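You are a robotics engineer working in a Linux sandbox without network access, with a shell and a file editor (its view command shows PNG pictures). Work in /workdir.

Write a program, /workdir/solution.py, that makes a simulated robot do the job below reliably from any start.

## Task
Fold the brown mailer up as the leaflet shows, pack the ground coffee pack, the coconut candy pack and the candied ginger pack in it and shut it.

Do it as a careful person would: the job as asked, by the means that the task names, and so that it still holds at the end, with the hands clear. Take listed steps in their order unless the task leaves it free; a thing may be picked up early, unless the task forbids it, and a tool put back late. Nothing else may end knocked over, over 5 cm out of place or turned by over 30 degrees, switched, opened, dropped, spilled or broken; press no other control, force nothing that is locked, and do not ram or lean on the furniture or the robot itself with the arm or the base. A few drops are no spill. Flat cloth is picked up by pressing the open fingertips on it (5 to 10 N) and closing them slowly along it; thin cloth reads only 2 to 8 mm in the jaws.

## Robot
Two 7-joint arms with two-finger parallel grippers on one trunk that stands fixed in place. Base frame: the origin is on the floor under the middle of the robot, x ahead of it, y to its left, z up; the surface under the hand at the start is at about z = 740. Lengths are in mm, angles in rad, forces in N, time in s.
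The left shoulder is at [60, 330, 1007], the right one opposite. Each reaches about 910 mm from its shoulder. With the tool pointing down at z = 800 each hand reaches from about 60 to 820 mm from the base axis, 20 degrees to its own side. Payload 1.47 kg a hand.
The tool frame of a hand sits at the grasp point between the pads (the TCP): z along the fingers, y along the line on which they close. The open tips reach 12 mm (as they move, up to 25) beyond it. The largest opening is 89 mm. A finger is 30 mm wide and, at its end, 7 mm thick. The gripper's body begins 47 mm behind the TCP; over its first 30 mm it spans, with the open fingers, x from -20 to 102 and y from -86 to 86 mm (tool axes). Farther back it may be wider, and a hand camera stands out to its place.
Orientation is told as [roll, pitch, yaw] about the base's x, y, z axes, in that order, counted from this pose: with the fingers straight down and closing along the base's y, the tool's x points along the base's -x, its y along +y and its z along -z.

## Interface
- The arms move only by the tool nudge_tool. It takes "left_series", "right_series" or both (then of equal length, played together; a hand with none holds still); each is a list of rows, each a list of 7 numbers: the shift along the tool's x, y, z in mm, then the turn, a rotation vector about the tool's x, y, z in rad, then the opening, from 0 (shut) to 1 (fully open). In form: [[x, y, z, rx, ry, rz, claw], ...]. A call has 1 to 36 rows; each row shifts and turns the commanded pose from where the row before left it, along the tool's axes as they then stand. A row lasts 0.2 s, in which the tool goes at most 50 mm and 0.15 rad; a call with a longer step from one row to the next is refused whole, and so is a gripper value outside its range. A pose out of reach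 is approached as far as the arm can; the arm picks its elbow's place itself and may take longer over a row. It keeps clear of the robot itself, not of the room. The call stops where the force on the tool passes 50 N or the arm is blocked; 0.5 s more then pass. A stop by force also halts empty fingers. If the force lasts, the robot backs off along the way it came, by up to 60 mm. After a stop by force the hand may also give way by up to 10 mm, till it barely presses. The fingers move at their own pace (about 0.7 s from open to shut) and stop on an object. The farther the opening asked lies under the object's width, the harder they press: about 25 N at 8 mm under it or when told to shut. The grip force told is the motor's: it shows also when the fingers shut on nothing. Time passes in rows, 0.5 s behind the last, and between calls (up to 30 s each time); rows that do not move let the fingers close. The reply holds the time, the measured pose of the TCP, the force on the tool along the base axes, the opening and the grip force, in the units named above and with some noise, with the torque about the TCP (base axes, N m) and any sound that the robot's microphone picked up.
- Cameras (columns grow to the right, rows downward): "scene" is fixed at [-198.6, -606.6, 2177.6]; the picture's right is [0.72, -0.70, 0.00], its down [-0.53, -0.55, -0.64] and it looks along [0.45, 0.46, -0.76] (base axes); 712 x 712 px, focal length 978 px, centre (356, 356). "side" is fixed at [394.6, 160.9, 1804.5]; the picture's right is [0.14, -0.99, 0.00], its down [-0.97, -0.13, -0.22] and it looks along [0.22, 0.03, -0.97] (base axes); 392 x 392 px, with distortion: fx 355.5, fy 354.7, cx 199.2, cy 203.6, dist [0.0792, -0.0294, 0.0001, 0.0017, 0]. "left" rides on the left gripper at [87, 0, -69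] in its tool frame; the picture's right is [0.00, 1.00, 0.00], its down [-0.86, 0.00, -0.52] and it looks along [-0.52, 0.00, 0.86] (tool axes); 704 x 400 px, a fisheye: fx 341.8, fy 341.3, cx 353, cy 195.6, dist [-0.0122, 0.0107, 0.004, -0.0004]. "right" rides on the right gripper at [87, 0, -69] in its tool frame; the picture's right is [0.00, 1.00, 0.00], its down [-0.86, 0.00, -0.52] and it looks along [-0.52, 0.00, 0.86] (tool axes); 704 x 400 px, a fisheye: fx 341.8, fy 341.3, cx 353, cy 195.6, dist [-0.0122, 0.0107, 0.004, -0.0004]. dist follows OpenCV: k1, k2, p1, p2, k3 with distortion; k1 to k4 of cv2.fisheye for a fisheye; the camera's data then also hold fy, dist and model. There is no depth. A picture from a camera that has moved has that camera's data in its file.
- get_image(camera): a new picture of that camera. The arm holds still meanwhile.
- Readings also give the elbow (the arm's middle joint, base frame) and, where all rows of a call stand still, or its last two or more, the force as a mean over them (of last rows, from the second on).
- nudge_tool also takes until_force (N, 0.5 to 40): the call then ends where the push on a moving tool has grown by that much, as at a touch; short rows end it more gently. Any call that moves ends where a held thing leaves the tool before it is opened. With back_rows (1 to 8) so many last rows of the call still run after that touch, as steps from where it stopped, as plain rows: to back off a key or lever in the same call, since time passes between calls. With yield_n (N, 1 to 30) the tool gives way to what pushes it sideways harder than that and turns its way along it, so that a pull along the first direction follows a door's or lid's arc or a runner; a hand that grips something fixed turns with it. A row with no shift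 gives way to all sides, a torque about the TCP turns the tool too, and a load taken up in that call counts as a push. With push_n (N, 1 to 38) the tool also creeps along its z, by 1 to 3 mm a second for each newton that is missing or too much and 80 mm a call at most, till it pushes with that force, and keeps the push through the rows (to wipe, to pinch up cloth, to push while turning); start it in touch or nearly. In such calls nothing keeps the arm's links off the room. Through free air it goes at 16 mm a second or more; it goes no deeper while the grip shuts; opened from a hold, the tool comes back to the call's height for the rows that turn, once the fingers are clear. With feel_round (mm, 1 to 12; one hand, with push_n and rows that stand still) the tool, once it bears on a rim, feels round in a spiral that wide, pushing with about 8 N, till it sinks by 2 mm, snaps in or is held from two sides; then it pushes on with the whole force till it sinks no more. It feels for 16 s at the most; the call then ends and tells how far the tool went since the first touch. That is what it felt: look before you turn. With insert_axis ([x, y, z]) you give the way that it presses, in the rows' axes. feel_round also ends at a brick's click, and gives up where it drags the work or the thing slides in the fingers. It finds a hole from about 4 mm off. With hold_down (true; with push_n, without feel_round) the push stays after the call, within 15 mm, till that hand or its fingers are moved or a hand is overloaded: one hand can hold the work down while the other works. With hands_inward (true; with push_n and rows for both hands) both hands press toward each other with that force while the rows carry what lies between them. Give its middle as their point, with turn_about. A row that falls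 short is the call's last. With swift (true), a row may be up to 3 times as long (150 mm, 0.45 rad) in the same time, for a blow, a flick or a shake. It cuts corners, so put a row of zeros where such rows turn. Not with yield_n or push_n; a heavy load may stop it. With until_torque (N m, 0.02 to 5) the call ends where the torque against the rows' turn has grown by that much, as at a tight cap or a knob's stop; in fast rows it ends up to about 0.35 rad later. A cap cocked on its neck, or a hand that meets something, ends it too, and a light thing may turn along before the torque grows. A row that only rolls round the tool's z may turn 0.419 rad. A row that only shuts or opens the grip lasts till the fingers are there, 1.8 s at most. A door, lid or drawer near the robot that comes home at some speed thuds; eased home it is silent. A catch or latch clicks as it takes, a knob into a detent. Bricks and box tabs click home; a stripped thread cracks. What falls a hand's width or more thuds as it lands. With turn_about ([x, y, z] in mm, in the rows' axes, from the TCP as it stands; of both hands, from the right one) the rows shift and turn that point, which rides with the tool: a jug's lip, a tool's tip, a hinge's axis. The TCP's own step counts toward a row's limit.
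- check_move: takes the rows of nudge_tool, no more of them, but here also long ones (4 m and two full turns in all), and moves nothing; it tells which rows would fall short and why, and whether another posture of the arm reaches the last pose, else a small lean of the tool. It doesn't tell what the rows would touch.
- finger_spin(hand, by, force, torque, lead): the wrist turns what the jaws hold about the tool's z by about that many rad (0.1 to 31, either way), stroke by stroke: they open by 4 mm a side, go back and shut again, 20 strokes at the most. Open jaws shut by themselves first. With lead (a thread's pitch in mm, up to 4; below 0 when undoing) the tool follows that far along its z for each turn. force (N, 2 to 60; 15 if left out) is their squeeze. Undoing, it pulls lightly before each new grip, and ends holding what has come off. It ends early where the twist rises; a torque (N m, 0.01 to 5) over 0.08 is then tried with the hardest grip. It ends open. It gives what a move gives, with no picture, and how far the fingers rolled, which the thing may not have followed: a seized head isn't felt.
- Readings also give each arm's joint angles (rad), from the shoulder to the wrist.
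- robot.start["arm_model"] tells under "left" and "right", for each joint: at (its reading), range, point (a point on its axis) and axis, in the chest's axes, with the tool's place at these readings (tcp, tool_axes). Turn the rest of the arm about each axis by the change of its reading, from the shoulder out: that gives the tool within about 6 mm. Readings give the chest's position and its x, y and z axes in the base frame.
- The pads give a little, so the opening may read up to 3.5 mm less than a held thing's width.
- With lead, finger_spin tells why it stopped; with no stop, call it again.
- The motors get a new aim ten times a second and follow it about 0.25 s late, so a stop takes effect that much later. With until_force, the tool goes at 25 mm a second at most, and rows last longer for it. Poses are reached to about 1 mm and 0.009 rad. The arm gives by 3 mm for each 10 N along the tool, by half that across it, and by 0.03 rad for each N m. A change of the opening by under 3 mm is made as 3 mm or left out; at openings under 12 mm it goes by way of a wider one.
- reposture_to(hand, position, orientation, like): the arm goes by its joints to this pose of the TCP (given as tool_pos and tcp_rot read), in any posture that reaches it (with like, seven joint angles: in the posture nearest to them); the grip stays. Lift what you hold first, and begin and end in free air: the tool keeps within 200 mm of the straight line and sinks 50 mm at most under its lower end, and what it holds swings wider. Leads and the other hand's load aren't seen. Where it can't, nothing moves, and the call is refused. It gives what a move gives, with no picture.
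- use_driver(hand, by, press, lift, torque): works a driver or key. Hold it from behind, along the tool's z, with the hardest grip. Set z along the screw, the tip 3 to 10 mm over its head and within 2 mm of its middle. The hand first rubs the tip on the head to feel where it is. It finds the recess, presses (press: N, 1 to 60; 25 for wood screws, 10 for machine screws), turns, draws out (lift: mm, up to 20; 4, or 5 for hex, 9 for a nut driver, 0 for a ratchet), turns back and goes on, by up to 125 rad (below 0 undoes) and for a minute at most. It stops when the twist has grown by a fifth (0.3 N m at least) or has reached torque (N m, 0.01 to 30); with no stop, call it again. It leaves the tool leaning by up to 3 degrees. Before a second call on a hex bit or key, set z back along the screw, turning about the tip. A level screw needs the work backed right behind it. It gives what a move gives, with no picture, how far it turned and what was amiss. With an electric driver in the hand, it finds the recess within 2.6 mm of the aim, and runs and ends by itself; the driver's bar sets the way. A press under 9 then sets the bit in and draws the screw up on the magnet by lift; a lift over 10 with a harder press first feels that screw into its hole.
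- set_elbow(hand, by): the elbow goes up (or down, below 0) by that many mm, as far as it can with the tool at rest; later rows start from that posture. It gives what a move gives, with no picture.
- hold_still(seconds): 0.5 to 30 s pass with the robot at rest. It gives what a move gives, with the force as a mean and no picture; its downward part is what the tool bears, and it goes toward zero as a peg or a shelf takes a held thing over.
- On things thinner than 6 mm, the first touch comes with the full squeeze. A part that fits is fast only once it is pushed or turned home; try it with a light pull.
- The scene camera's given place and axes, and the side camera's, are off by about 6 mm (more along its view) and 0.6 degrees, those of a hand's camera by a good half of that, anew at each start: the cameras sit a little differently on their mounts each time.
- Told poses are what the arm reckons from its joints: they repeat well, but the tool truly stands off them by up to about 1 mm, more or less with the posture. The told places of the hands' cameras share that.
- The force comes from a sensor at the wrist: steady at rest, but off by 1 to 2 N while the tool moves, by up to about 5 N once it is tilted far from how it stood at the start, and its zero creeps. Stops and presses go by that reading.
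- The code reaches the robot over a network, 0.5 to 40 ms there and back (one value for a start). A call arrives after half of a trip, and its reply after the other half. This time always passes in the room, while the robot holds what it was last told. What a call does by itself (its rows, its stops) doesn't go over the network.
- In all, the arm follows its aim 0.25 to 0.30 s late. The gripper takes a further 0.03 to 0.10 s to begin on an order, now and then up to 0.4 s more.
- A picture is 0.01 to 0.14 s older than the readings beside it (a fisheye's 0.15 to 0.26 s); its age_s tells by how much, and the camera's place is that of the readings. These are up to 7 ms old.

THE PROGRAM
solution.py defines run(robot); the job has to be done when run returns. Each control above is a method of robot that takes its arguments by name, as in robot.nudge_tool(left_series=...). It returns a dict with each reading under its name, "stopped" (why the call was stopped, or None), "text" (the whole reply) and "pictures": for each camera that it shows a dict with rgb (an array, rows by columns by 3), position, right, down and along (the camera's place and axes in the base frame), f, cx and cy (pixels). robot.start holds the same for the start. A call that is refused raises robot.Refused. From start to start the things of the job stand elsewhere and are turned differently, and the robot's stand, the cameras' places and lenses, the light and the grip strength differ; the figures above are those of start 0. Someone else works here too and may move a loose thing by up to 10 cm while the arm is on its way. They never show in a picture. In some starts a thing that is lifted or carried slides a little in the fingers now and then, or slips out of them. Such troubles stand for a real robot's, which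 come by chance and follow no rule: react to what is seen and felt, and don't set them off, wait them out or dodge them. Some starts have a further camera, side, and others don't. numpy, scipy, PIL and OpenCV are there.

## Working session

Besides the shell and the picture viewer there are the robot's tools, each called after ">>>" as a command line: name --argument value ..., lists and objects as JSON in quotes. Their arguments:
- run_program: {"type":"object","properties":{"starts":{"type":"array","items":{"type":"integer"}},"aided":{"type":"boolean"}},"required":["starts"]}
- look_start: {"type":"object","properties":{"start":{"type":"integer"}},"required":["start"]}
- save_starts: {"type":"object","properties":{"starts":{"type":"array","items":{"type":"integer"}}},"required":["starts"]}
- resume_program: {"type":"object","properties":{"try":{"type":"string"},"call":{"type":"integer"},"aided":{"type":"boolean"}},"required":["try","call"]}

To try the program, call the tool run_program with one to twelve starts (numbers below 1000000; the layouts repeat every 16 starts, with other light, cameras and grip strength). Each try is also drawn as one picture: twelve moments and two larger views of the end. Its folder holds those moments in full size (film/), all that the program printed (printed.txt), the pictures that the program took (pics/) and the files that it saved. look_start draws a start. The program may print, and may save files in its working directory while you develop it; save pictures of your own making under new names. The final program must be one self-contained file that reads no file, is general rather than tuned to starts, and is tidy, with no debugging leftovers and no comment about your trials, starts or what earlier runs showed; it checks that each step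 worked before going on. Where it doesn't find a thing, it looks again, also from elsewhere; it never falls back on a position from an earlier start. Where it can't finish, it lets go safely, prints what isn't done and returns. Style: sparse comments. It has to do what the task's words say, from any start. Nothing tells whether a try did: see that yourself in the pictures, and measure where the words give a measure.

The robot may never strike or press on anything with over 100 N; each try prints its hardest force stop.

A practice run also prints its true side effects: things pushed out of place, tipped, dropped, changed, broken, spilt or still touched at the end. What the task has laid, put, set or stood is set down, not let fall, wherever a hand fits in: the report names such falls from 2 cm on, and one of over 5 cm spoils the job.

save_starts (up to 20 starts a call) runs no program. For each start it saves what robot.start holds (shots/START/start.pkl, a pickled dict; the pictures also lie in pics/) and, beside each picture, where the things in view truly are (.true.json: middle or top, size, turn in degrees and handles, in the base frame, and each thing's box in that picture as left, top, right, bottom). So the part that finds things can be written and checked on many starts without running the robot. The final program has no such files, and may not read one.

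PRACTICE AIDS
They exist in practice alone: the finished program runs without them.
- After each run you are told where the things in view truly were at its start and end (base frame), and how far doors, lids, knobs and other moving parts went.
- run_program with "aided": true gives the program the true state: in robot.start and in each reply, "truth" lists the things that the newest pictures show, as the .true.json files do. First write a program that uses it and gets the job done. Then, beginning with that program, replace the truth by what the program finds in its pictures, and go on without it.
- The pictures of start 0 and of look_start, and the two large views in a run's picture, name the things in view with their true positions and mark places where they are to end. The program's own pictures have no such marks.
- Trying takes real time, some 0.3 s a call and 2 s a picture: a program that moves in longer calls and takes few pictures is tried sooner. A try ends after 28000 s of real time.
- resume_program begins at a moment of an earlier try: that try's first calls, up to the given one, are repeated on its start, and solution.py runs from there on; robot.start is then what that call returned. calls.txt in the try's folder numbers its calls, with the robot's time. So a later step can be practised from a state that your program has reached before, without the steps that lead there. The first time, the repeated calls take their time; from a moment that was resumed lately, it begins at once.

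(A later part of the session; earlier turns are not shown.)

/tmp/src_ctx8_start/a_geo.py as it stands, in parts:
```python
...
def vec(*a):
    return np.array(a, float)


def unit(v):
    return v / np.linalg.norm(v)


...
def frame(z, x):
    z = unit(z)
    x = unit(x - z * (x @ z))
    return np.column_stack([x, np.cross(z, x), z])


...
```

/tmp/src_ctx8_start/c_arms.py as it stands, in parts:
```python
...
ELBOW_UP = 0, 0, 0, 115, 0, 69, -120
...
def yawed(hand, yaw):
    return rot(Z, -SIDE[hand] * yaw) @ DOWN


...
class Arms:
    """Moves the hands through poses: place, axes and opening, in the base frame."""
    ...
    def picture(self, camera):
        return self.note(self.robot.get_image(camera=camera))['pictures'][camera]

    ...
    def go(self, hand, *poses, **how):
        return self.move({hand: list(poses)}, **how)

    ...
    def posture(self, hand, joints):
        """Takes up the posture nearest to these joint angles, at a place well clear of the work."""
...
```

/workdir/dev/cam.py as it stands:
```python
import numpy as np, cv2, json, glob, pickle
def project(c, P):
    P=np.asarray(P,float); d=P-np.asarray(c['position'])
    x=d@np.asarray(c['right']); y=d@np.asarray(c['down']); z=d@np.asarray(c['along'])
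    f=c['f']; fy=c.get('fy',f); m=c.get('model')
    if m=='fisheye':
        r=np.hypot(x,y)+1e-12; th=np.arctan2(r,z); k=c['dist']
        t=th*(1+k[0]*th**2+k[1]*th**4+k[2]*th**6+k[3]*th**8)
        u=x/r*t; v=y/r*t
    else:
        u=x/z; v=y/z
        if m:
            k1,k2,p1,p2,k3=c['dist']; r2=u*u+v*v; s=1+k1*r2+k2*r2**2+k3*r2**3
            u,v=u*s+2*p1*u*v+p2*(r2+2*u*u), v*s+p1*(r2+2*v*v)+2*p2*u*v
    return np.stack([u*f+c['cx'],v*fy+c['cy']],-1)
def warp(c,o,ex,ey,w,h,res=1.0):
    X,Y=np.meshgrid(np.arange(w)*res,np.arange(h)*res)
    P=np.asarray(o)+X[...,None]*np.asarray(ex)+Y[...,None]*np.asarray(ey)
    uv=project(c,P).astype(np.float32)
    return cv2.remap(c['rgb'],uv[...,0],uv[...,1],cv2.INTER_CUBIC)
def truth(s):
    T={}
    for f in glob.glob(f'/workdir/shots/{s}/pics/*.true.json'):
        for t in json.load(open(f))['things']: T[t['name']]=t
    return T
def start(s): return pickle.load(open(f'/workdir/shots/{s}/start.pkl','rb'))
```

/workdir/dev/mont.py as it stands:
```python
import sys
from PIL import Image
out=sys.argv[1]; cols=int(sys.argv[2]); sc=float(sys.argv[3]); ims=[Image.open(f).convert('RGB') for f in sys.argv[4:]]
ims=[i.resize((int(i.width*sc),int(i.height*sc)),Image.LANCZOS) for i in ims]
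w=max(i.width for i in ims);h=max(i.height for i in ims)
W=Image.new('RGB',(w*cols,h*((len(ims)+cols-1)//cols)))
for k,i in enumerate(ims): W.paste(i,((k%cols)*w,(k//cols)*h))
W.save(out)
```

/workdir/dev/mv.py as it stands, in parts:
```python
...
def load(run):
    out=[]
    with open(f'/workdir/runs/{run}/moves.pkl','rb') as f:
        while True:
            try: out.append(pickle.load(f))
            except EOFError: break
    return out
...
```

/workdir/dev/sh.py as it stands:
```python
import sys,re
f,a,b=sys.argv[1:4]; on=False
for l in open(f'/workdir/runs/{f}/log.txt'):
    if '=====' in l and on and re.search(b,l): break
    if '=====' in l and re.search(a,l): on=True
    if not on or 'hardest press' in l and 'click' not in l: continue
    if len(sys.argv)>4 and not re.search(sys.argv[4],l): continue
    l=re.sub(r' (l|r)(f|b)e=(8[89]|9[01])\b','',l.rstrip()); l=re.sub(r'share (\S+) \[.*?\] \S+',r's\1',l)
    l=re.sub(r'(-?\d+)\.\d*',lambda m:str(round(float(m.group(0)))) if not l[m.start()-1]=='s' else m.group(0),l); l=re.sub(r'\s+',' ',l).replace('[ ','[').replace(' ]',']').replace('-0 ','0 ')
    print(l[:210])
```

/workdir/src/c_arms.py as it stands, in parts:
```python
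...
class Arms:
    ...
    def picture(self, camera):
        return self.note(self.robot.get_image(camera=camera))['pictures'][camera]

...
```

View /workdir/runs/056_start21/film.png

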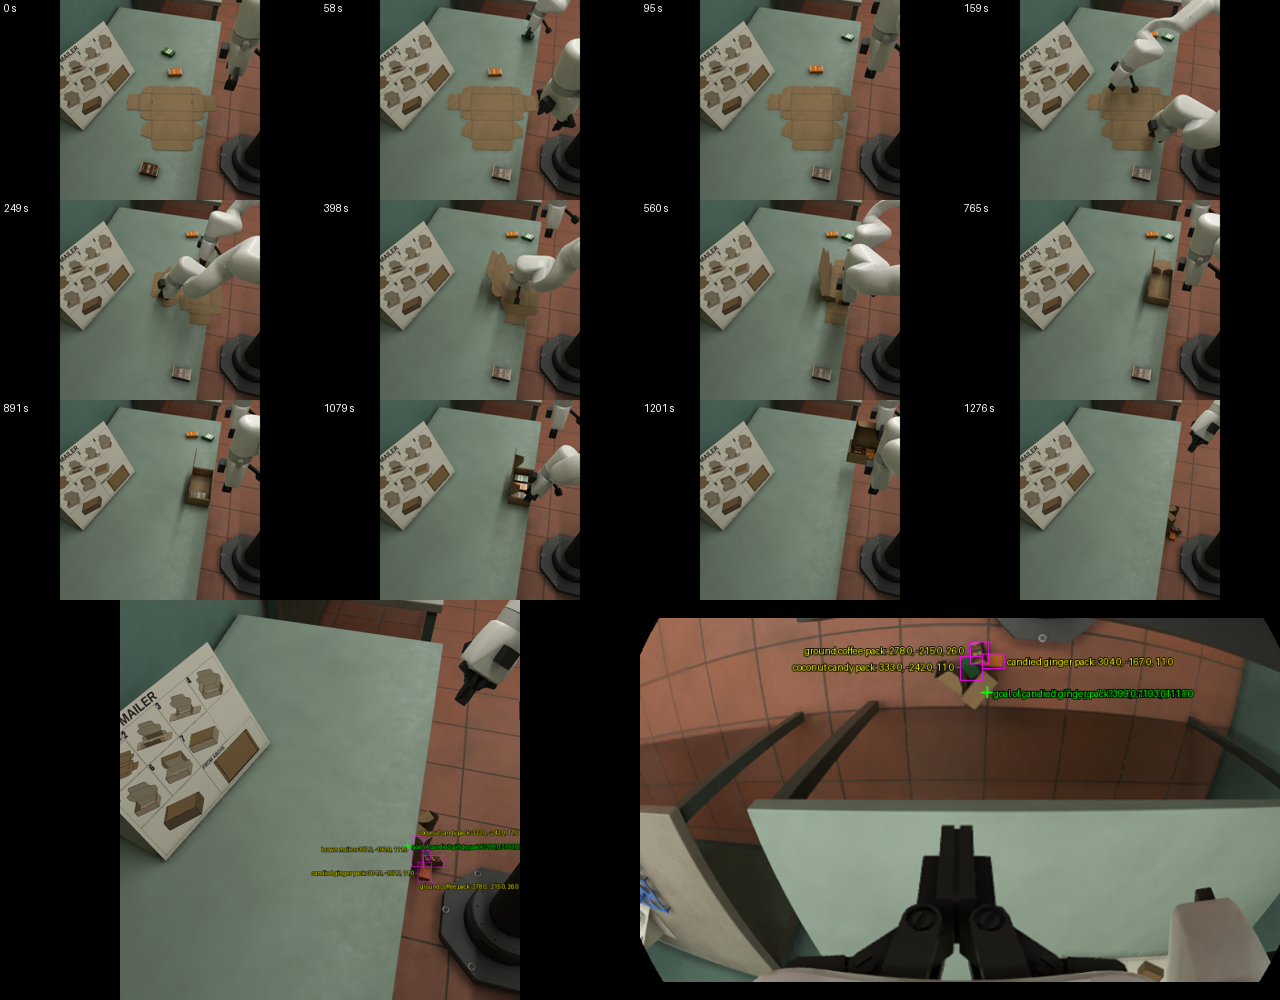

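```bash
cd /workdir; python3 dev/sh.py 056_start24 "fold the left side" "zzz" | cut -c1-170 | head -12; python3 dev/sh.py 056_start27 "fold the front" "zzz" | cut -c1-200 | head -12; cat dev/mv.py | head -30; ls runs/056_start17 | head -80 | tr '\n' ' '; cat dev/vv.py | head -40
```

```text
[270] ===== fold the left side t=514 edge 429 clicks 0
[272] pinch:954 t=518 r:[101 3 28] F[1 0 1] w40
[285] pinch:954 t=534 r:[100 4 25] F[0 0 0] w30
[291] hold_ears:971 t=542 r:[101 4 18] F[0 0 1] w3
[294] look25 mailer x1 s0.86 f=90 b=89 ERR [1 0] 0 TRUE f=90 b=88 tilt 0
[295] centre:982 t=545 r:[76 10 18] F[1 0 0] w3
[298] look26 mailer x1 s0.83 f=90 b=89 ERR [2 0] 0 TRUE f=90 b=88 tilt 0
[299] reposture left [-82 28 95 107 -29 77 -99] t 551
[301] note: ['the left forearm leant on something, up to 19 N']
[301] stop: stopped in row 8 (left hand): the arm was blocked (forearm on something outside); the comm
[301] TROUBLE stopped in row 8 (left hand): the arm was blocked (forearm on something outside); the commanded pose is now the measured one ['roll_side:1071', 'curl_side:1
[304] truth [495 0] -90 f=90 b=88 lbe=85 [('cof', -421, 3, 11, 42), ('coc', 460, 4, 11, 75), ('gin', 489, 150, 11, 47)]
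[148] ===== fold the front wall t=241 edge 379 clicks 0
[150] reposture left [131 -1 -132 109 0 70 -121] t 249
[154] look16 mailer x2 s0.89 b=55 ERR [0 0] 0 TRUE b=54 tilt 0
[157] press:542 t=262 l:[-15 10 12] F[0 0 0] w0
[164] look17 mailer x1 s0.78 b=55 ERR [0 1] 0 TRUE b=54 tilt 0
[165] note: ['right hand out of reach, approached as far as the arm can: row 4 (row 4: the arm would meet the other arm; short by 28 mm and 0 rad)']
[165] TROUBLE right hand out of reach, approached as far as the arm can: row 4 (row 4: the arm would meet the other arm; short by 28 mm and 0 rad) ['fold_front:1027', 'reach_under_front:993', 'go:502'
[168] truth [438 25] -90 b=54 [('cof', -394, 13, 11, -27), ('coc', 444, 9, 11, -22), ('gin', 444, 109, 11, -72)]
[179] reposture left [133 -1 -134 109 -1 70 -121] t 295
[183] look18 mailer x2 s0.87 b=55 ERR [0 1] 0 TRUE b=54 tilt 0
[185] reposture left [131 -1 -132 109 -1 70 -121] t 304
[189] look19 mailer x2 s0.89 b=55 ERR [0 0] 0 TRUE b=54 tilt 0
import pickle,sys,numpy as np
np.set_printoptions(precision=1, suppress=True, linewidth=220)
def load(run):
    out=[]
    with open(f'/workdir/runs/{run}/moves.pkl','rb') as f:
        while True:
            try: out.append(pickle.load(f))
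            except EOFError: break
    return out
if __name__=='__main__':
    run,hand,a,b=sys.argv[1],sys.argv[2],int(sys.argv[3]),int(sys.argv[4])
    for call,name,k,r,who,step in load(run):
        if a<=call<=b and (hand+'_series' in k or k.get('hand')==hand):
            print(call,name[:3],who[-1],len(k.get(hand+'_series',[])),np.array(r[hand+'_tool_pos']).round().astype(int),np.degrees(r[hand+'_tcp_rot']).round().astype(int),'J',np.degrees(r[hand+'_joint angles']).round().astype(int),'E',np.int32(r[hand+'_elbow']),(r['stopped'] or '')[:30], 'OUT' if 'out of reach' in r['text'] else '')
calls.txt film film.png log.txt look001.pkl look002.pkl look003.pkl look004.pkl look005.pkl look006.pkl look007.pkl look008.pkl look009.pkl look010.pkl look011.pkl look012.pkl look013.pkl look014.pkl look015.pkl look016.pkl look017.pkl look018.pkl look019.pkl look020.pkl look021.pkl look022.pkl look023.pkl look024.pkl look025.pkl look026.pkl look027.pkl look028.pkl look029.pkl look030.pkl look031.pkl look032.pkl look033.pkl look034.pkl look035.pkl look036.pkl look037.pkl look038.pkl look039.pkl look040.pkl look041.pkl look042.pkl look043.pkl look044.pkl look045.pkl look046.pkl look047.pkl look048.pkl look049.pkl look050.pkl look051.pkl look052.pkl look053.pkl moves.pkl pics printed.txt solution.py state0002.pkl state0016.pkl state0029.pkl state0042.pkl state0067.pkl state0085.pkl state0129.pkl state0156.pkl state0179.pkl state0211.pkl state0241.pkl state0311.pkl state0367.pkl state0390.pkl state0449.pkl state0472.pkl state0495.pkl state0519.pkl import json, glob, time, sys, pickle
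from cam import start, truth
for f in ('a_geo','b_see'): exec(open(f'/workdir/src/{f}.py').read())
np.set_printoptions(precision=2,suppress=True,linewidth=220)
NAMES={'coffee pack':'ground coffee pack','coconut pack':'coconut candy pack','ginger pack':'candied ginger pack','mailer':'brown mailer'}
def load(f):
    c=json.load(open(f[:-4]+'.json')); c={k:np.array(v) if isinstance(v,list) else v for k,v in c.items()}
    c['rgb']=cv2.imread(f)[...,::-1].copy(); return c
def draw(view,box,span=4,im=None):
    if im is None: im=view.picture['rgb'][...,::-1].copy()
    P,T=box.rims()
    out=np.cross(P-view.eye,T); out/=np.linalg.norm(out,axis=1)[:,None]
    sil=np.flatnonzero(box.covers(view.eye,P-.5*out)!=box.covers(view.eye,P+.5*out))
    idx,pl,_=view.outline(box,span); m=np.sum((P[idx]-view.eye)@view.axes*pl,1); good=set(idx[abs(m)<2.5])
    for i in sil:
        v,u=view.pixels(P[i]); 
        if abs(u)<2000 and abs(v)<2000: cv2.circle(im,(int(u*16),int(v*16)),20,(0,255,0) if i in good else (255,0,255),-1,cv2.LINE_AA,4)
    return im
def grid(ims,cols,f='/tmp/m.png',sc=1):
    ims=[cv2.resize(i,None,fx=sc,fy=sc,interpolation=cv2.INTER_AREA) for i in ims]
    while len(ims)%cols: ims.append(ims[0]*0)
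    cv2.imwrite(f,np.vstack([np.hstack(ims[i:i+cols]) for i in range(0,len(ims),cols)]))
def look(run,n,mounts=None):
    L=pickle.load(open(glob.glob(f'/workdir/runs/{run}*/look{n:03d}.pkl')[0] if isinstance(n,int) else n,'rb'))
    m=mounts or L['mounts']
    L['V']=[View(h,{**p,'rgb':cv2.imdecode(p['rgb'],1)},L['tones'][h],m[h]) for h,p in L['views']]
    L['prior']=Thing(*L['prior']); L['true']=L['true'] and Thing(*L['true']); return L
def err(a,b): return np.r_[a.origin[:2]-b.origin[:2],wrap(a.yaw-b.yaw)]
```

View /workdir/runs/056_start24/film.png

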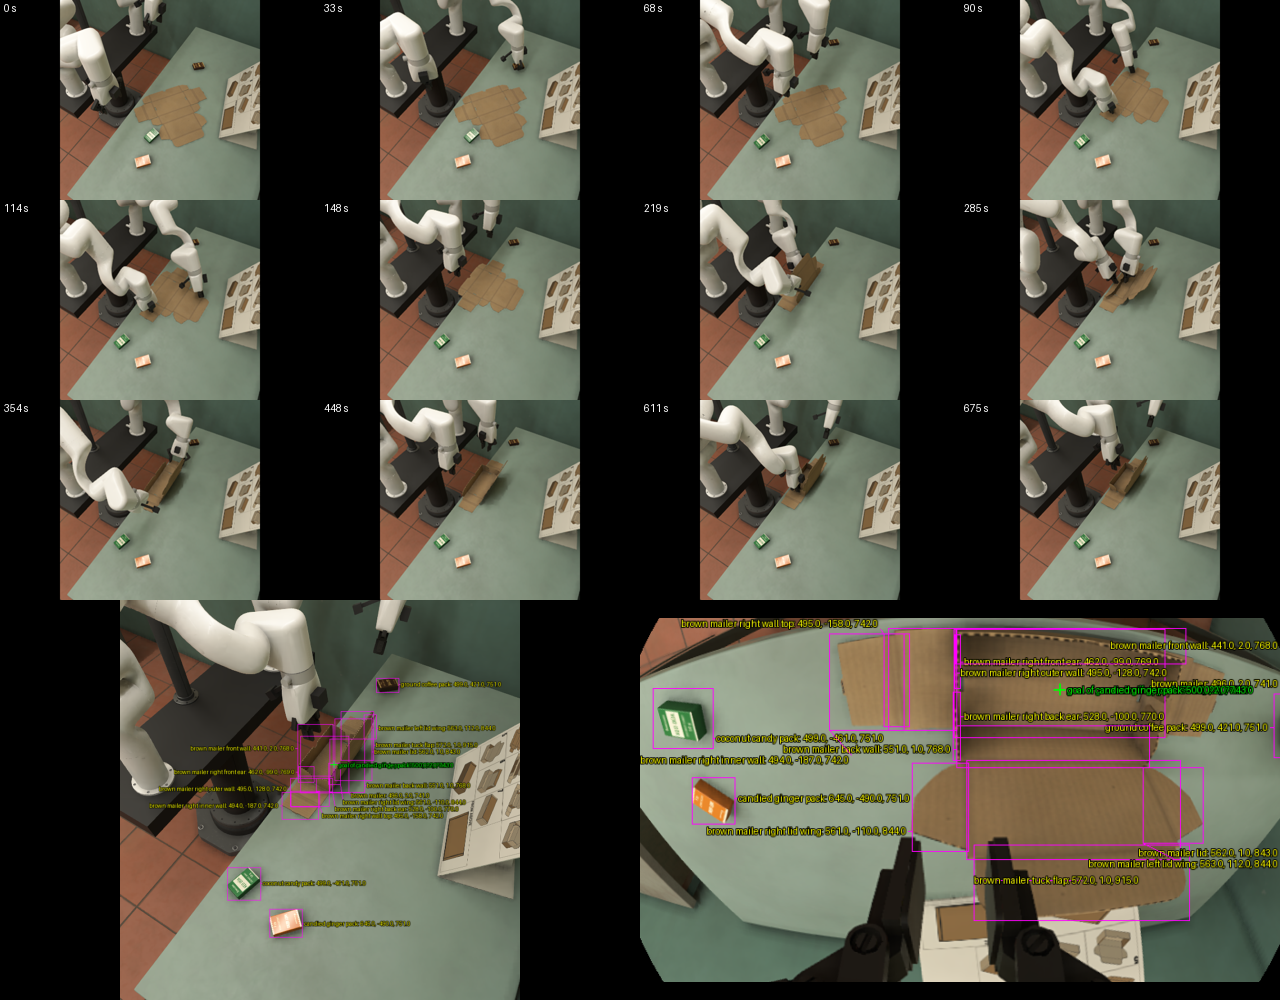

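```bash
cd /workdir; python3 dev/mv.py 056_start24 left 297 303 | cut -c1-170; echo; python3 dev/mv.py 056_start27 left 128 166 | cut -c1-170 | grep -v bear; python3 dev/mv.py 056_start27 right 150 166 | cut -c1-170; python3 - <<'E'
import sys; sys.path.insert(0,'/workdir/dev')
from mv import load
import numpy as np
for s in (16,17,18,19,20,21,24,26,28,30,31):
    M=[m for m in load(f'056_start{s}')]
    L=max(M,key=lambda m:m[3]['left_elbow'][1]); R=min(M,key=lambda m:m[3]['right_elbow'][1])
    print(s,L[3]['left_elbow'],L[4][-1],R[3]['right_elbow'],R[4][-1])
E
```

```text
297 nud views:769 1 [402 170 980] [0 0 0] J [  -2  -20   24  133    9   66 -163] E [   5  307 1298]  
299 nud posture:513 9 [ 541  340 1010] [ 0  0 60] J [ -17    1   16  109   -1   70 -121] E [ 116  332 1298]  
300 rep posture:515 0 [ 540  340 1010] [ 0  0 60] J [-82  28  95 107 -29  77 -99] E [ 129  455 1268]  
301 nud curl_side:1097 11 [485 278 914] [-19   6  17] J [ -91   50   99  130  -35   60 -133] E [ 110  550 1199] stopped in row 8 (left hand):  

140 nud lift:551 3 [402  46 768] [ 25  -8 -94] J [113  34 -56 141  97   9  59] E [  26  138 1231]  
141 nud lift:553 2 [401  46 837] [ 25  -8 -94] J [135  28 -82 148  64  13  86] E [  -7  189 1260]  
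142 nud views:764 36 [362 192 976] [-1 -1  7] J [ 162   36 -144  141   22   69 -168] E [ -60  260 1270]  
143 nud views:764 1 [361 196 980] [ 0  0 -1] J [ 163   35 -145  140   20   70 -175] E [ -57  263 1272]  
144 nud posture:513 9 [ 540  341 1009] [ 0  0 60] J [ 136   -1 -137  109    0   70 -121] E [ 116  335 1299]  
145 rep posture:515 0 [ 540  340 1010] [ 0  0 60] J [ 135   -1 -136  109   -1   70 -121] E [ 114  333 1300]  
146 nud views:769 9 [361 196 981] [0 0 0] J [ 162   36 -145  140   21   71 -175] E [ -59  259 1269]  
149 nud views:764 1 [361 194 981] [0 0 0] J [ 162   35 -144  140   21   71 -175] E [ -57  259 1271]  
150 nud posture:513 9 [ 541  339 1011] [ 0  0 60] J [ 132   -1 -132  109   -1   71 -121] E [ 117  336 1298]  
151 rep posture:515 0 [ 540  340 1010] [ 0  0 60] J [ 131   -1 -132  109    0   70 -121] E [ 115  333 1300]  
152 nud views:769 9 [360 194 980] [0 0 0] J [ 161   36 -143  140   21   71 -175] E [ -58  255 1270]  
155 nud hold_down:946 36 [444  53 884] [  3 -19 -98] J [111  52 -96 128  76  77  64] E [  27   98 1191]  
156 nud hold_down:946 3 [447  50 801] [  0 -20 -90] J [104  57 -83 129  87  72  66] E [  49   76 1162]  
157 nud feel:521 3 [447  49 775] [  0 -20 -90] J [102  58 -79 129  90  70  64] E [  56   70 1154]  
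158 nud press:544 1 [447  49 771] [  0 -20 -90] J [102  58 -78 129  90  70  63] E [  57   70 1152]  
152 nud views:769 9 [ 361 -146  981] [0 0 0] J [  44  -23  -11  137   -5   66 -144] E [  17 -385 1296]  
162 nud views:764 1 [ 362 -144  980] [0 0 0] J [  44  -23  -11  137   -5   66 -144] E [  18 -385 1296]  
163 nud views:769 1 [ 362 -144  980] [0 0 0] J [  44  -23  -11  137   -5   66 -144] E [  18 -384 1297]  
165 nud reach_under_front:993 8 [306 -56 903] [  0 -20   0] J [  44  -22   10  154  -19   38 -111] E [   7 -368 1298]  OUT
16 [116.0, 622.2, 1025.9] back_off:569 [134.8, -598.0, 1112.9] feel:521
17 [74.0, 625.1, 1046.9] fold_ears:1047 [105.9, -623.0, 1037.9] fold_ears:1047
18 [136.9, 616.9, 990.9] tuck_in:1160 [131.0, -596.2, 1119.0] curl_side:1097
19 [185.1, 600.1, 990.0] shut:1169 [166.0, -588.0, 1111.9] curl_side:1097
20 [127.0, 620.0, 988.0] tuck_in:1160 [130.9, -596.0, 1120.8] curl_side:1097
21 [111.0, 623.1, 989.0] tuck_in:1160 [139.1, -595.0, 1116.1] curl_side:1097
24 [218.0, 582.0, 1023.1] fold_ears:1047 [210.0, -587.1, 1014.2] fold_ears:1047
26 [166.1, 607.1, 1034.8] back_off:569 [168.9, -585.1, 1114.9] curl_side:1097
28 [147.0, 614.1, 991.9] tuck_in:1160 [183.0, -601.3, 1019.1] fold_ears:1047
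30 [128.2, 619.0, 988.0] tuck_in:1160 [172.1, -605.0, 1021.2] fold_ears:1047
31 [130.9, 619.2, 991.0] tuck_in:1160 [137.9, -596.1, 1114.1] feel:521
```

```bash
cd /workdir; ls shots/8 shots/8/pics; python3 dev/mont.py /tmp/m.png 4 0.5 $(for s in 0 1 2 3 4 5 6 7 8 9 10 11 12 13 14 15; do ls shots/$s/pics/*scene.png | head -1; done) && echo done
```

```text
shots/8:
pics
start.pkl

shots/8/pics:
000_left.json
000_left.png
000_left.true.json
000_right.json
000_right.png
000_right.true.json
000_scene.json
000_scene.png
000_scene.true.json
000_side.json
000_side.png
000_side.true.json
done
```

View /tmp/m.png

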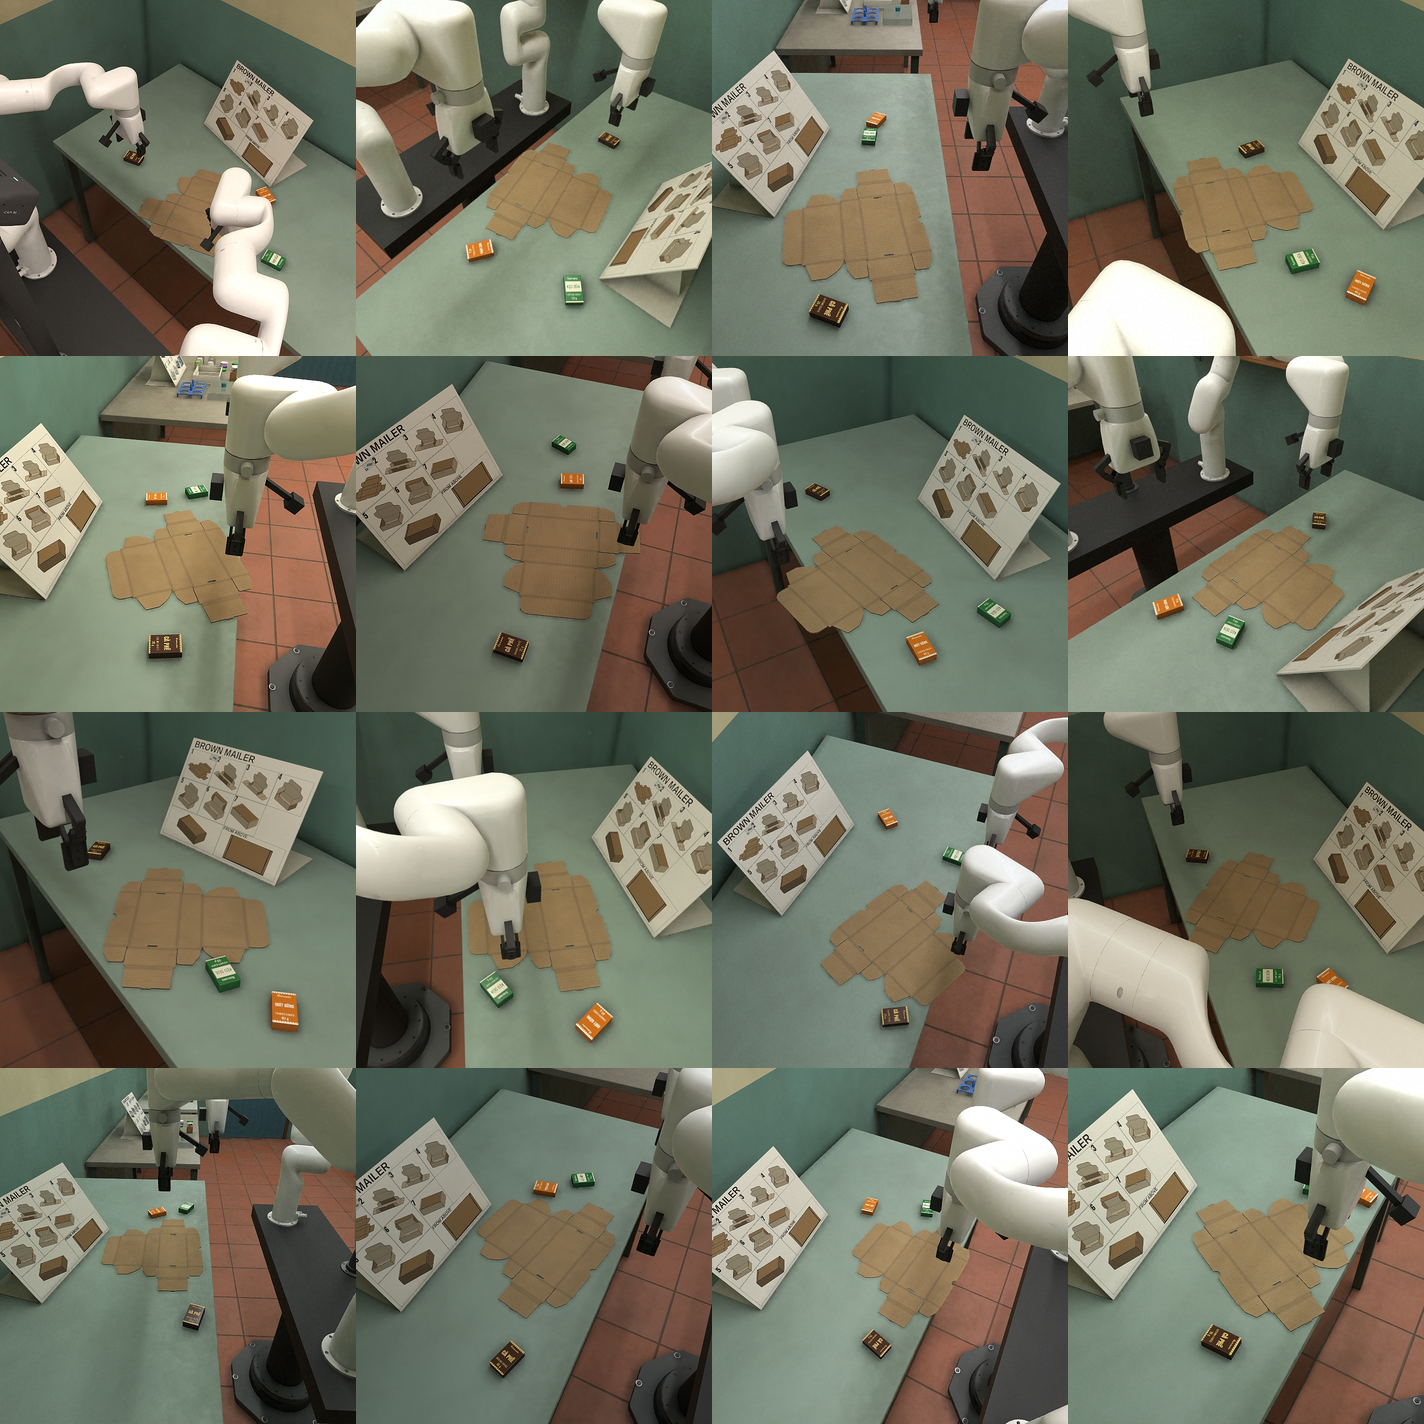

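```bash
cd /workdir; ls runs/056_start24/film | head -20; python3 dev/mont.py /tmp/m.png 2 1 shots/7/pics/000_scene.png $(ls runs/056_start24/film/* | sed -n '11p') && echo ok; cat dev/cam.py | head -40
```

```text
00_0s.png
01_33s.png
02_68s.png
03_90s.png
04_114s.png
05_148s.png
06_219s.png
07_285s.png
08_354s.png
09_448s.png
10_611s.png
11_675s.png
ok
import numpy as np, cv2, json, glob, pickle
def project(c, P):
    P=np.asarray(P,float); d=P-np.asarray(c['position'])
    x=d@np.asarray(c['right']); y=d@np.asarray(c['down']); z=d@np.asarray(c['along'])
    f=c['f']; fy=c.get('fy',f); m=c.get('model')
    if m=='fisheye':
        r=np.hypot(x,y)+1e-12; th=np.arctan2(r,z); k=c['dist']
        t=th*(1+k[0]*th**2+k[1]*th**4+k[2]*th**6+k[3]*th**8)
        u=x/r*t; v=y/r*t
    else:
        u=x/z; v=y/z
        if m:
            k1,k2,p1,p2,k3=c['dist']; r2=u*u+v*v; s=1+k1*r2+k2*r2**2+k3*r2**3
            u,v=u*s+2*p1*u*v+p2*(r2+2*u*u), v*s+p1*(r2+2*v*v)+2*p2*u*v
    return np.stack([u*f+c['cx'],v*fy+c['cy']],-1)
def warp(c,o,ex,ey,w,h,res=1.0):
    X,Y=np.meshgrid(np.arange(w)*res,np.arange(h)*res)
    P=np.asarray(o)+X[...,None]*np.asarray(ex)+Y[...,None]*np.asarray(ey)
    uv=project(c,P).astype(np.float32)
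    return cv2.remap(c['rgb'],uv[...,0],uv[...,1],cv2.INTER_CUBIC)
def truth(s):
    T={}
    for f in glob.glob(f'/workdir/shots/{s}/pics/*.true.json'):
        for t in json.load(open(f))['things']: T[t['name']]=t
    return T
def start(s): return pickle.load(open(f'/workdir/shots/{s}/start.pkl','rb'))
```

View /tmp/m.png

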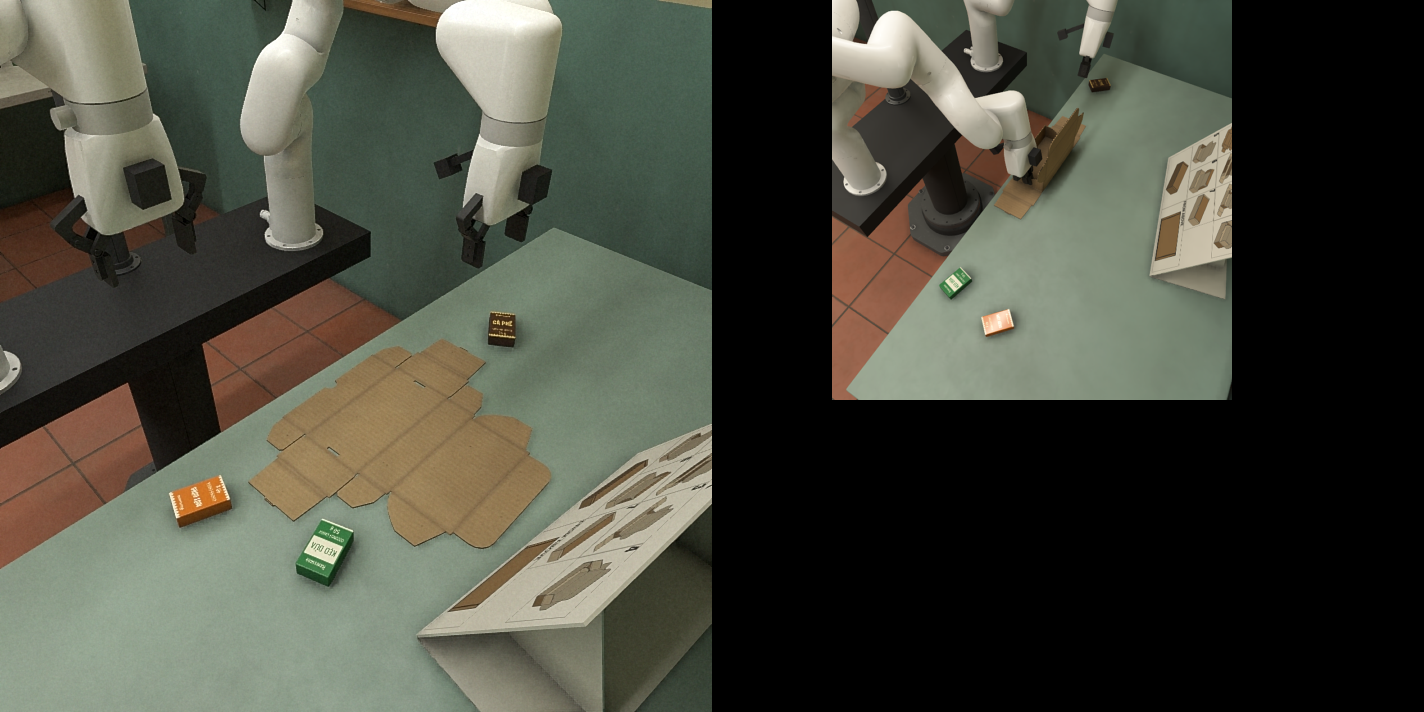

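```bash
cd /workdir/dev; python3 - <<'E'
from cam import *
np.set_printoptions(precision=0,suppress=True)
def ray(c,u,v): return np.array(c['position']),np.array(c['along'])+np.array(c['right'])*(u-c['cx'])/c['f']+np.array(c['down'])*(v-c['cy'])/c['f']
def hit(c,u,v,ax,val):
    p,d=ray(c,u,v); return p+d*(val-p[ax])/d[ax]
c=start(7)['pictures']['scene']; print(c['position'],c.get('model'))
print('corner',hit(c,555,228,2,740),hit(c,711,288,2,740),'wall',hit(c,430,318,2,0),hit(c,345,275,2,0))
for z in (1100,1200,1250,1300,1400): print(z,hit(c,345,8,2,z),hit(c,437,27,2,z))
# top views
ims=[]
for s in range(16):
    c=start(s)['pictures']['scene']
    im=warp(c,(1100,1100,740),(0,-1,0),(-1,0,0),440,200,5)[...,::-1].copy()
    for y in (600,800,1000,0): cv2.line(im,((1100-y)//5,0),((1100-y)//5,200),(0,0,255),1)
    cv2.putText(im,str(s),(5,190),0,0.7,(255,255,255),2); ims.append(im)
cv2.imwrite('/tmp/m.png',np.vstack([np.hstack(ims[i:i+3]) for i in range(0,15,3)]))
E
```

```text
[1040. -416. 1428.] None
corner [463. 761. 740.] [800. 773. 740.] wall [-113. 1099.    0.] [-547. 1072.    0.]
1100 [-113.  676. 1100.] [ 141.  695. 1100.]
1200 [ 238.  343. 1200.] [ 415.  357. 1200.]
1250 [ 414.  177. 1250.] [ 552.  187. 1250.]
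1300 [ 589.   11. 1300.] [ 689.   18. 1300.]
1400 [ 941. -322. 1400.] [ 963. -320. 1400.]
```

View /tmp/m.png

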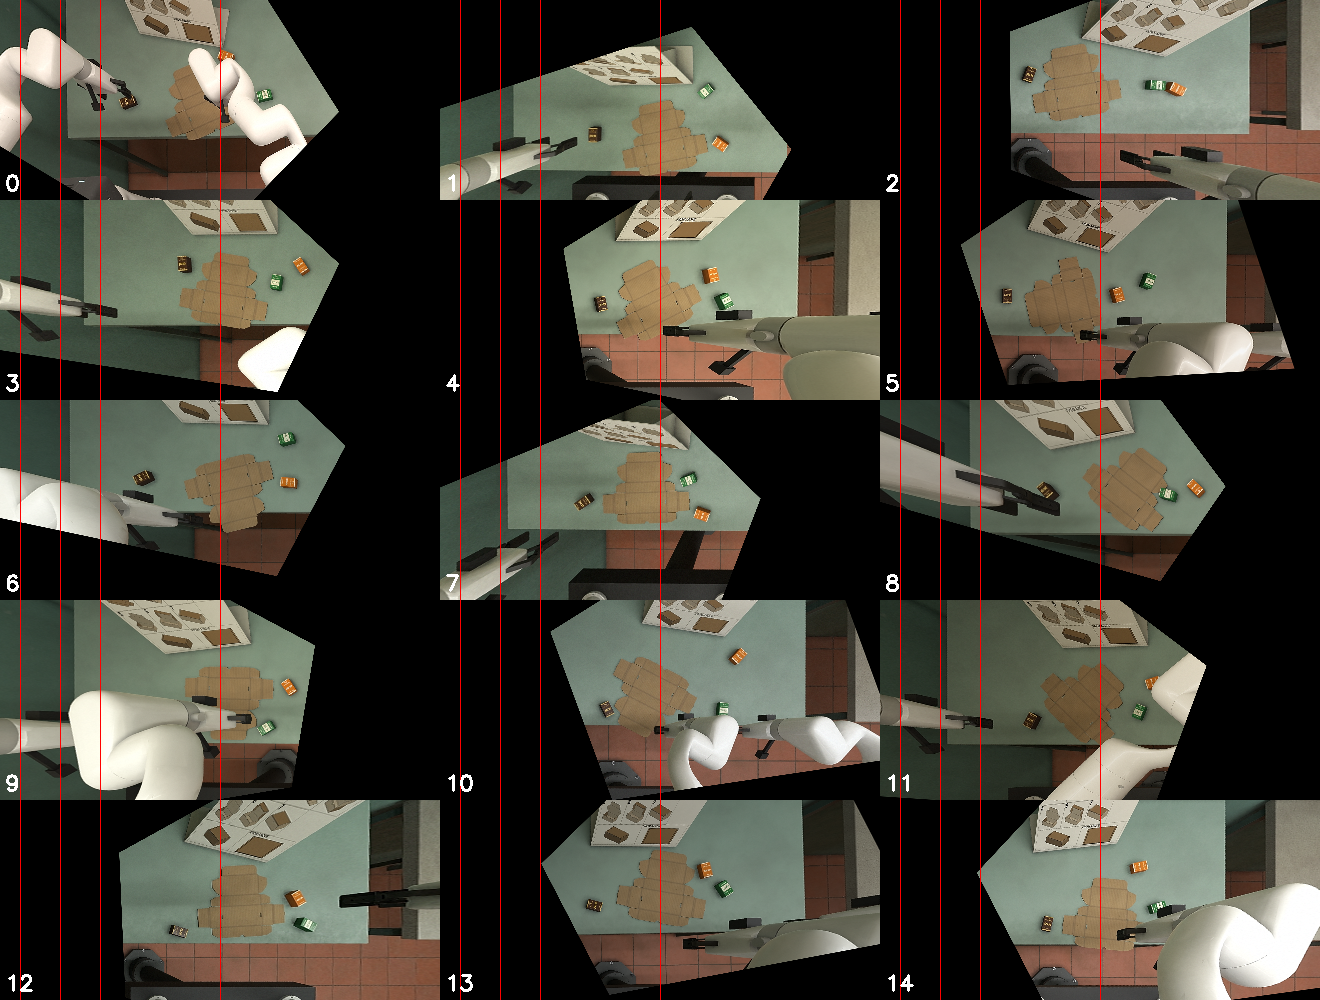

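```bash
cd /workdir; cat src/a_geo.py src/c_arms.py > solution.py; cat >> solution.py <<'E'

def run(robot):
    a = Arms(robot)
    a.go('right', (vec(400, -340, 1020), yawed('right', 45), None))
    a.posture('left', ELBOW_UP)
    for p in ((480, 330, 1150), (380, 330, 1000), (330, 300, 1250)):
        z = unit(vec(-0.1, 0.8, -0.5))
        try:
            a.go('left', (vec(*p), frame(z, vec(0.1, -0.5, -0.8)), 89))
        except Trouble as t:
            print(t)
        a.picture('left')
E
echo
```

```text
(no output)
```

>>> run_program --starts '[24]' --aided true

```text
start 24: the program ran to its end; ended at 13 s after 9 calls; force stops 0; side effects: none; picture: runs/057_start24/film.png
truly, at the start (base frame, mm): brown mailer middle [604.0, -128.0, 741.0], turned -128.0 degrees; ground coffee pack middle [624.0, 220.0, 751.0], turned -49.0 degrees; brown mailer inside top [607.0, -130.0, 743.0], turned -128.0 degrees; coconut candy pack middle [612.0, -357.0, 751.0], turned 166.0 degrees; candied ginger pack middle [645.0, -490.0, 751.0], turned -43.0 degrees; brown mailer right inner wall middle [489.0, -277.0, 741.0], turned to 0.0 degrees (shut 90.0, open 0.0); brown mailer right wall top middle [506.0, -255.0, 741.0], turned to 0.0 degrees (shut 90.0, open 0.0); brown mailer right outer wall middle [525.0, -231.0, 741.0], turned to -0.0 degrees (shut 90.0, open 0.0); brown mailer right back ear middle [590.0, -272.0, 741.0], turned to 0.0 degrees (shut 90.0, open 0.0); brown mailer right lid wing middle [659.0, -311.0, 741.0], turned to 0.0 degrees (shut 90.0, open 0.0); brown mailer right front ear middle [469.0, -178.0, 741.0], turned to -0.0 degrees (shut 90.0, open 0.0); brown mailer front wall middle [543.0, -80.0, 741.0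], turned to 0.0 degrees (shut 90.0, open 0.0); brown mailer left front ear middle [618.0, 16.0, 741.0], turned to -0.0 degrees (shut 90.0, open 0.0); brown mailer back wall middle [666.0, -176.0, 741.0], turned to -0.0 degrees (shut 90.0, open 0.0); brown mailer lid middle [726.0, -222.0, 741.0], turned to -0.0 degrees (shut 90.0, open 0.0); brown mailer tuck flap middle [784.0, -267.0, 741.0], turned to -0.0 degrees (shut 90.0, open 0.0)
truly, at the end (base frame, mm): brown mailer middle [604.0, -128.0, 741.0], turned -128.0 degrees; ground coffee pack middle [624.0, 220.0, 751.0], turned -49.0 degrees; brown mailer inside top [607.0, -130.0, 743.0], turned -128.0 degrees; coconut candy pack middle [612.0, -357.0, 751.0], turned 166.0 degrees; candied ginger pack middle [645.0, -490.0, 751.0], turned -43.0 degrees; brown mailer right inner wall middle [489.0, -277.0, 741.0], turned to 0.0 degrees (shut 90.0, open 0.0); brown mailer right wall top middle [506.0, -255.0, 741.0], turned to 0.0 degrees (shut 90.0, open 0.0); brown mailer right outer wall middle [525.0, -231.0, 741.0], turned to -0.0 degrees (shut 90.0, open 0.0); brown mailer right front ear middle [469.0, -178.0, 741.0], turned to -0.0 degrees (shut 90.0, open 0.0); brown mailer right back ear middle [590.0, -272.0, 741.0], turned to 0.0 degrees (shut 90.0, open 0.0); brown mailer right lid wing middle [659.0, -311.0, 741.0], turned to 0.0 degrees (shut 90.0, open 0.0); brown mailer front wall middle [543.0, -80.0, 741.0], turned to 0.0 degrees (shut 90.0, open 0.0); brown mailer back wall middle [666.0, -176.0, 741.0], turned to -0.0 degrees (shut 90.0, open 0.0); brown mailer lid middle [726.0, -222.0, 741.0], turned to -0.0 degrees (shut 90.0, open 0.0)
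truly, parts that move: brown mailer right inner wall turns from 90 (shut) to 0 (open) degrees: 0 at the start, 0 to 0 on the way, 0 at the end; brown mailer right wall top turns from 90 (shut) to 0 (open) degrees: 0 at the start, 0 to 0 on the way, 0 at the end; brown mailer right outer wall turns from 90 (shut) to 0 (open) degrees: -0 at the start, -0 to -0 on the way, -0 at the end; brown mailer right back ear turns from 90 (shut) to 0 (open) degrees: 0 at the start, 0 to 0 on the way, 0 at the end; brown mailer right lid wing turns from 90 (shut) to 0 (open) degrees: 0 at the start, 0 to 0 on the way, 0 at the end; brown mailer right front ear turns from 90 (shut) to 0 (open) degrees: -0 at the start, -0 to -0 on the way, -0 at the end; brown mailer front wall turns from 90 (shut) to 0 (open) degrees: 0 at the start, 0 to 0 on the way, 0 at the end; brown mailer left front ear turns from 90 (shut) to 0 (open) degrees: -0 at the start, -0 to -0 on the way, -0 at the end
```

```bash
cd /workdir; ls runs/057_start24/pics; python3 dev/mont.py /tmp/m.png 2 1 $(ls runs/057_start24/pics/*left.png | tail -3)
```

```text
000_left.json
000_left.png
000_right.json
000_right.png
000_scene.json
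000_scene.png
000_side.json
000_side.png
006_left.json
006_left.png
009_left.json
009_left.png
011_left.json
011_left.png
```

View /tmp/m.png

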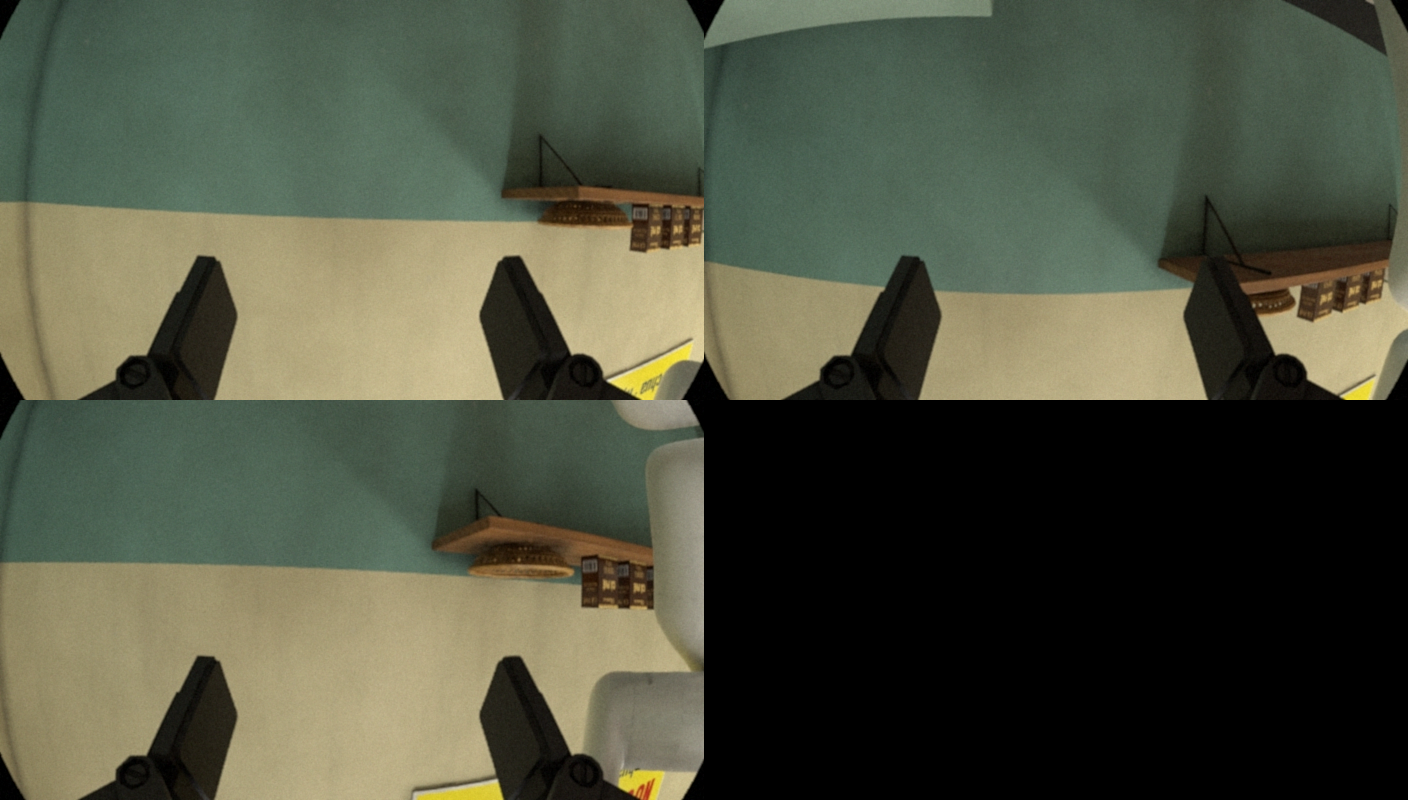

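```bash
cd /workdir/dev; python3 - <<'E'
from cam import *
from scipy.optimize import least_squares
np.set_printoptions(precision=0,suppress=True)
C=[json.load(open(f'/workdir/runs/057_start24/pics/{n}_left.json')) for n in ('006','009','011')]
for name,px in (('front corner',((580,191),(1243-704,287),(490,521-400))),('wall corner',((503,192),(1160-704,264),(433,546-400))),('bracket foot',((540,136),(1207-704,198),(476,490-400)))):
    r=least_squares(lambda P:np.concatenate([project(c,P)-p for c,p in zip(C,px)]),(100,800,1100)); print(name,r.x,np.abs(r.fun).max())
E
```

```text
front corner [  68.  630. 1086.] 10.150259511409104
wall corner [  82.  862. 1089.] 2.374743613738076
bracket foot [-28. 863. 951.] 0.8650220822403867
```

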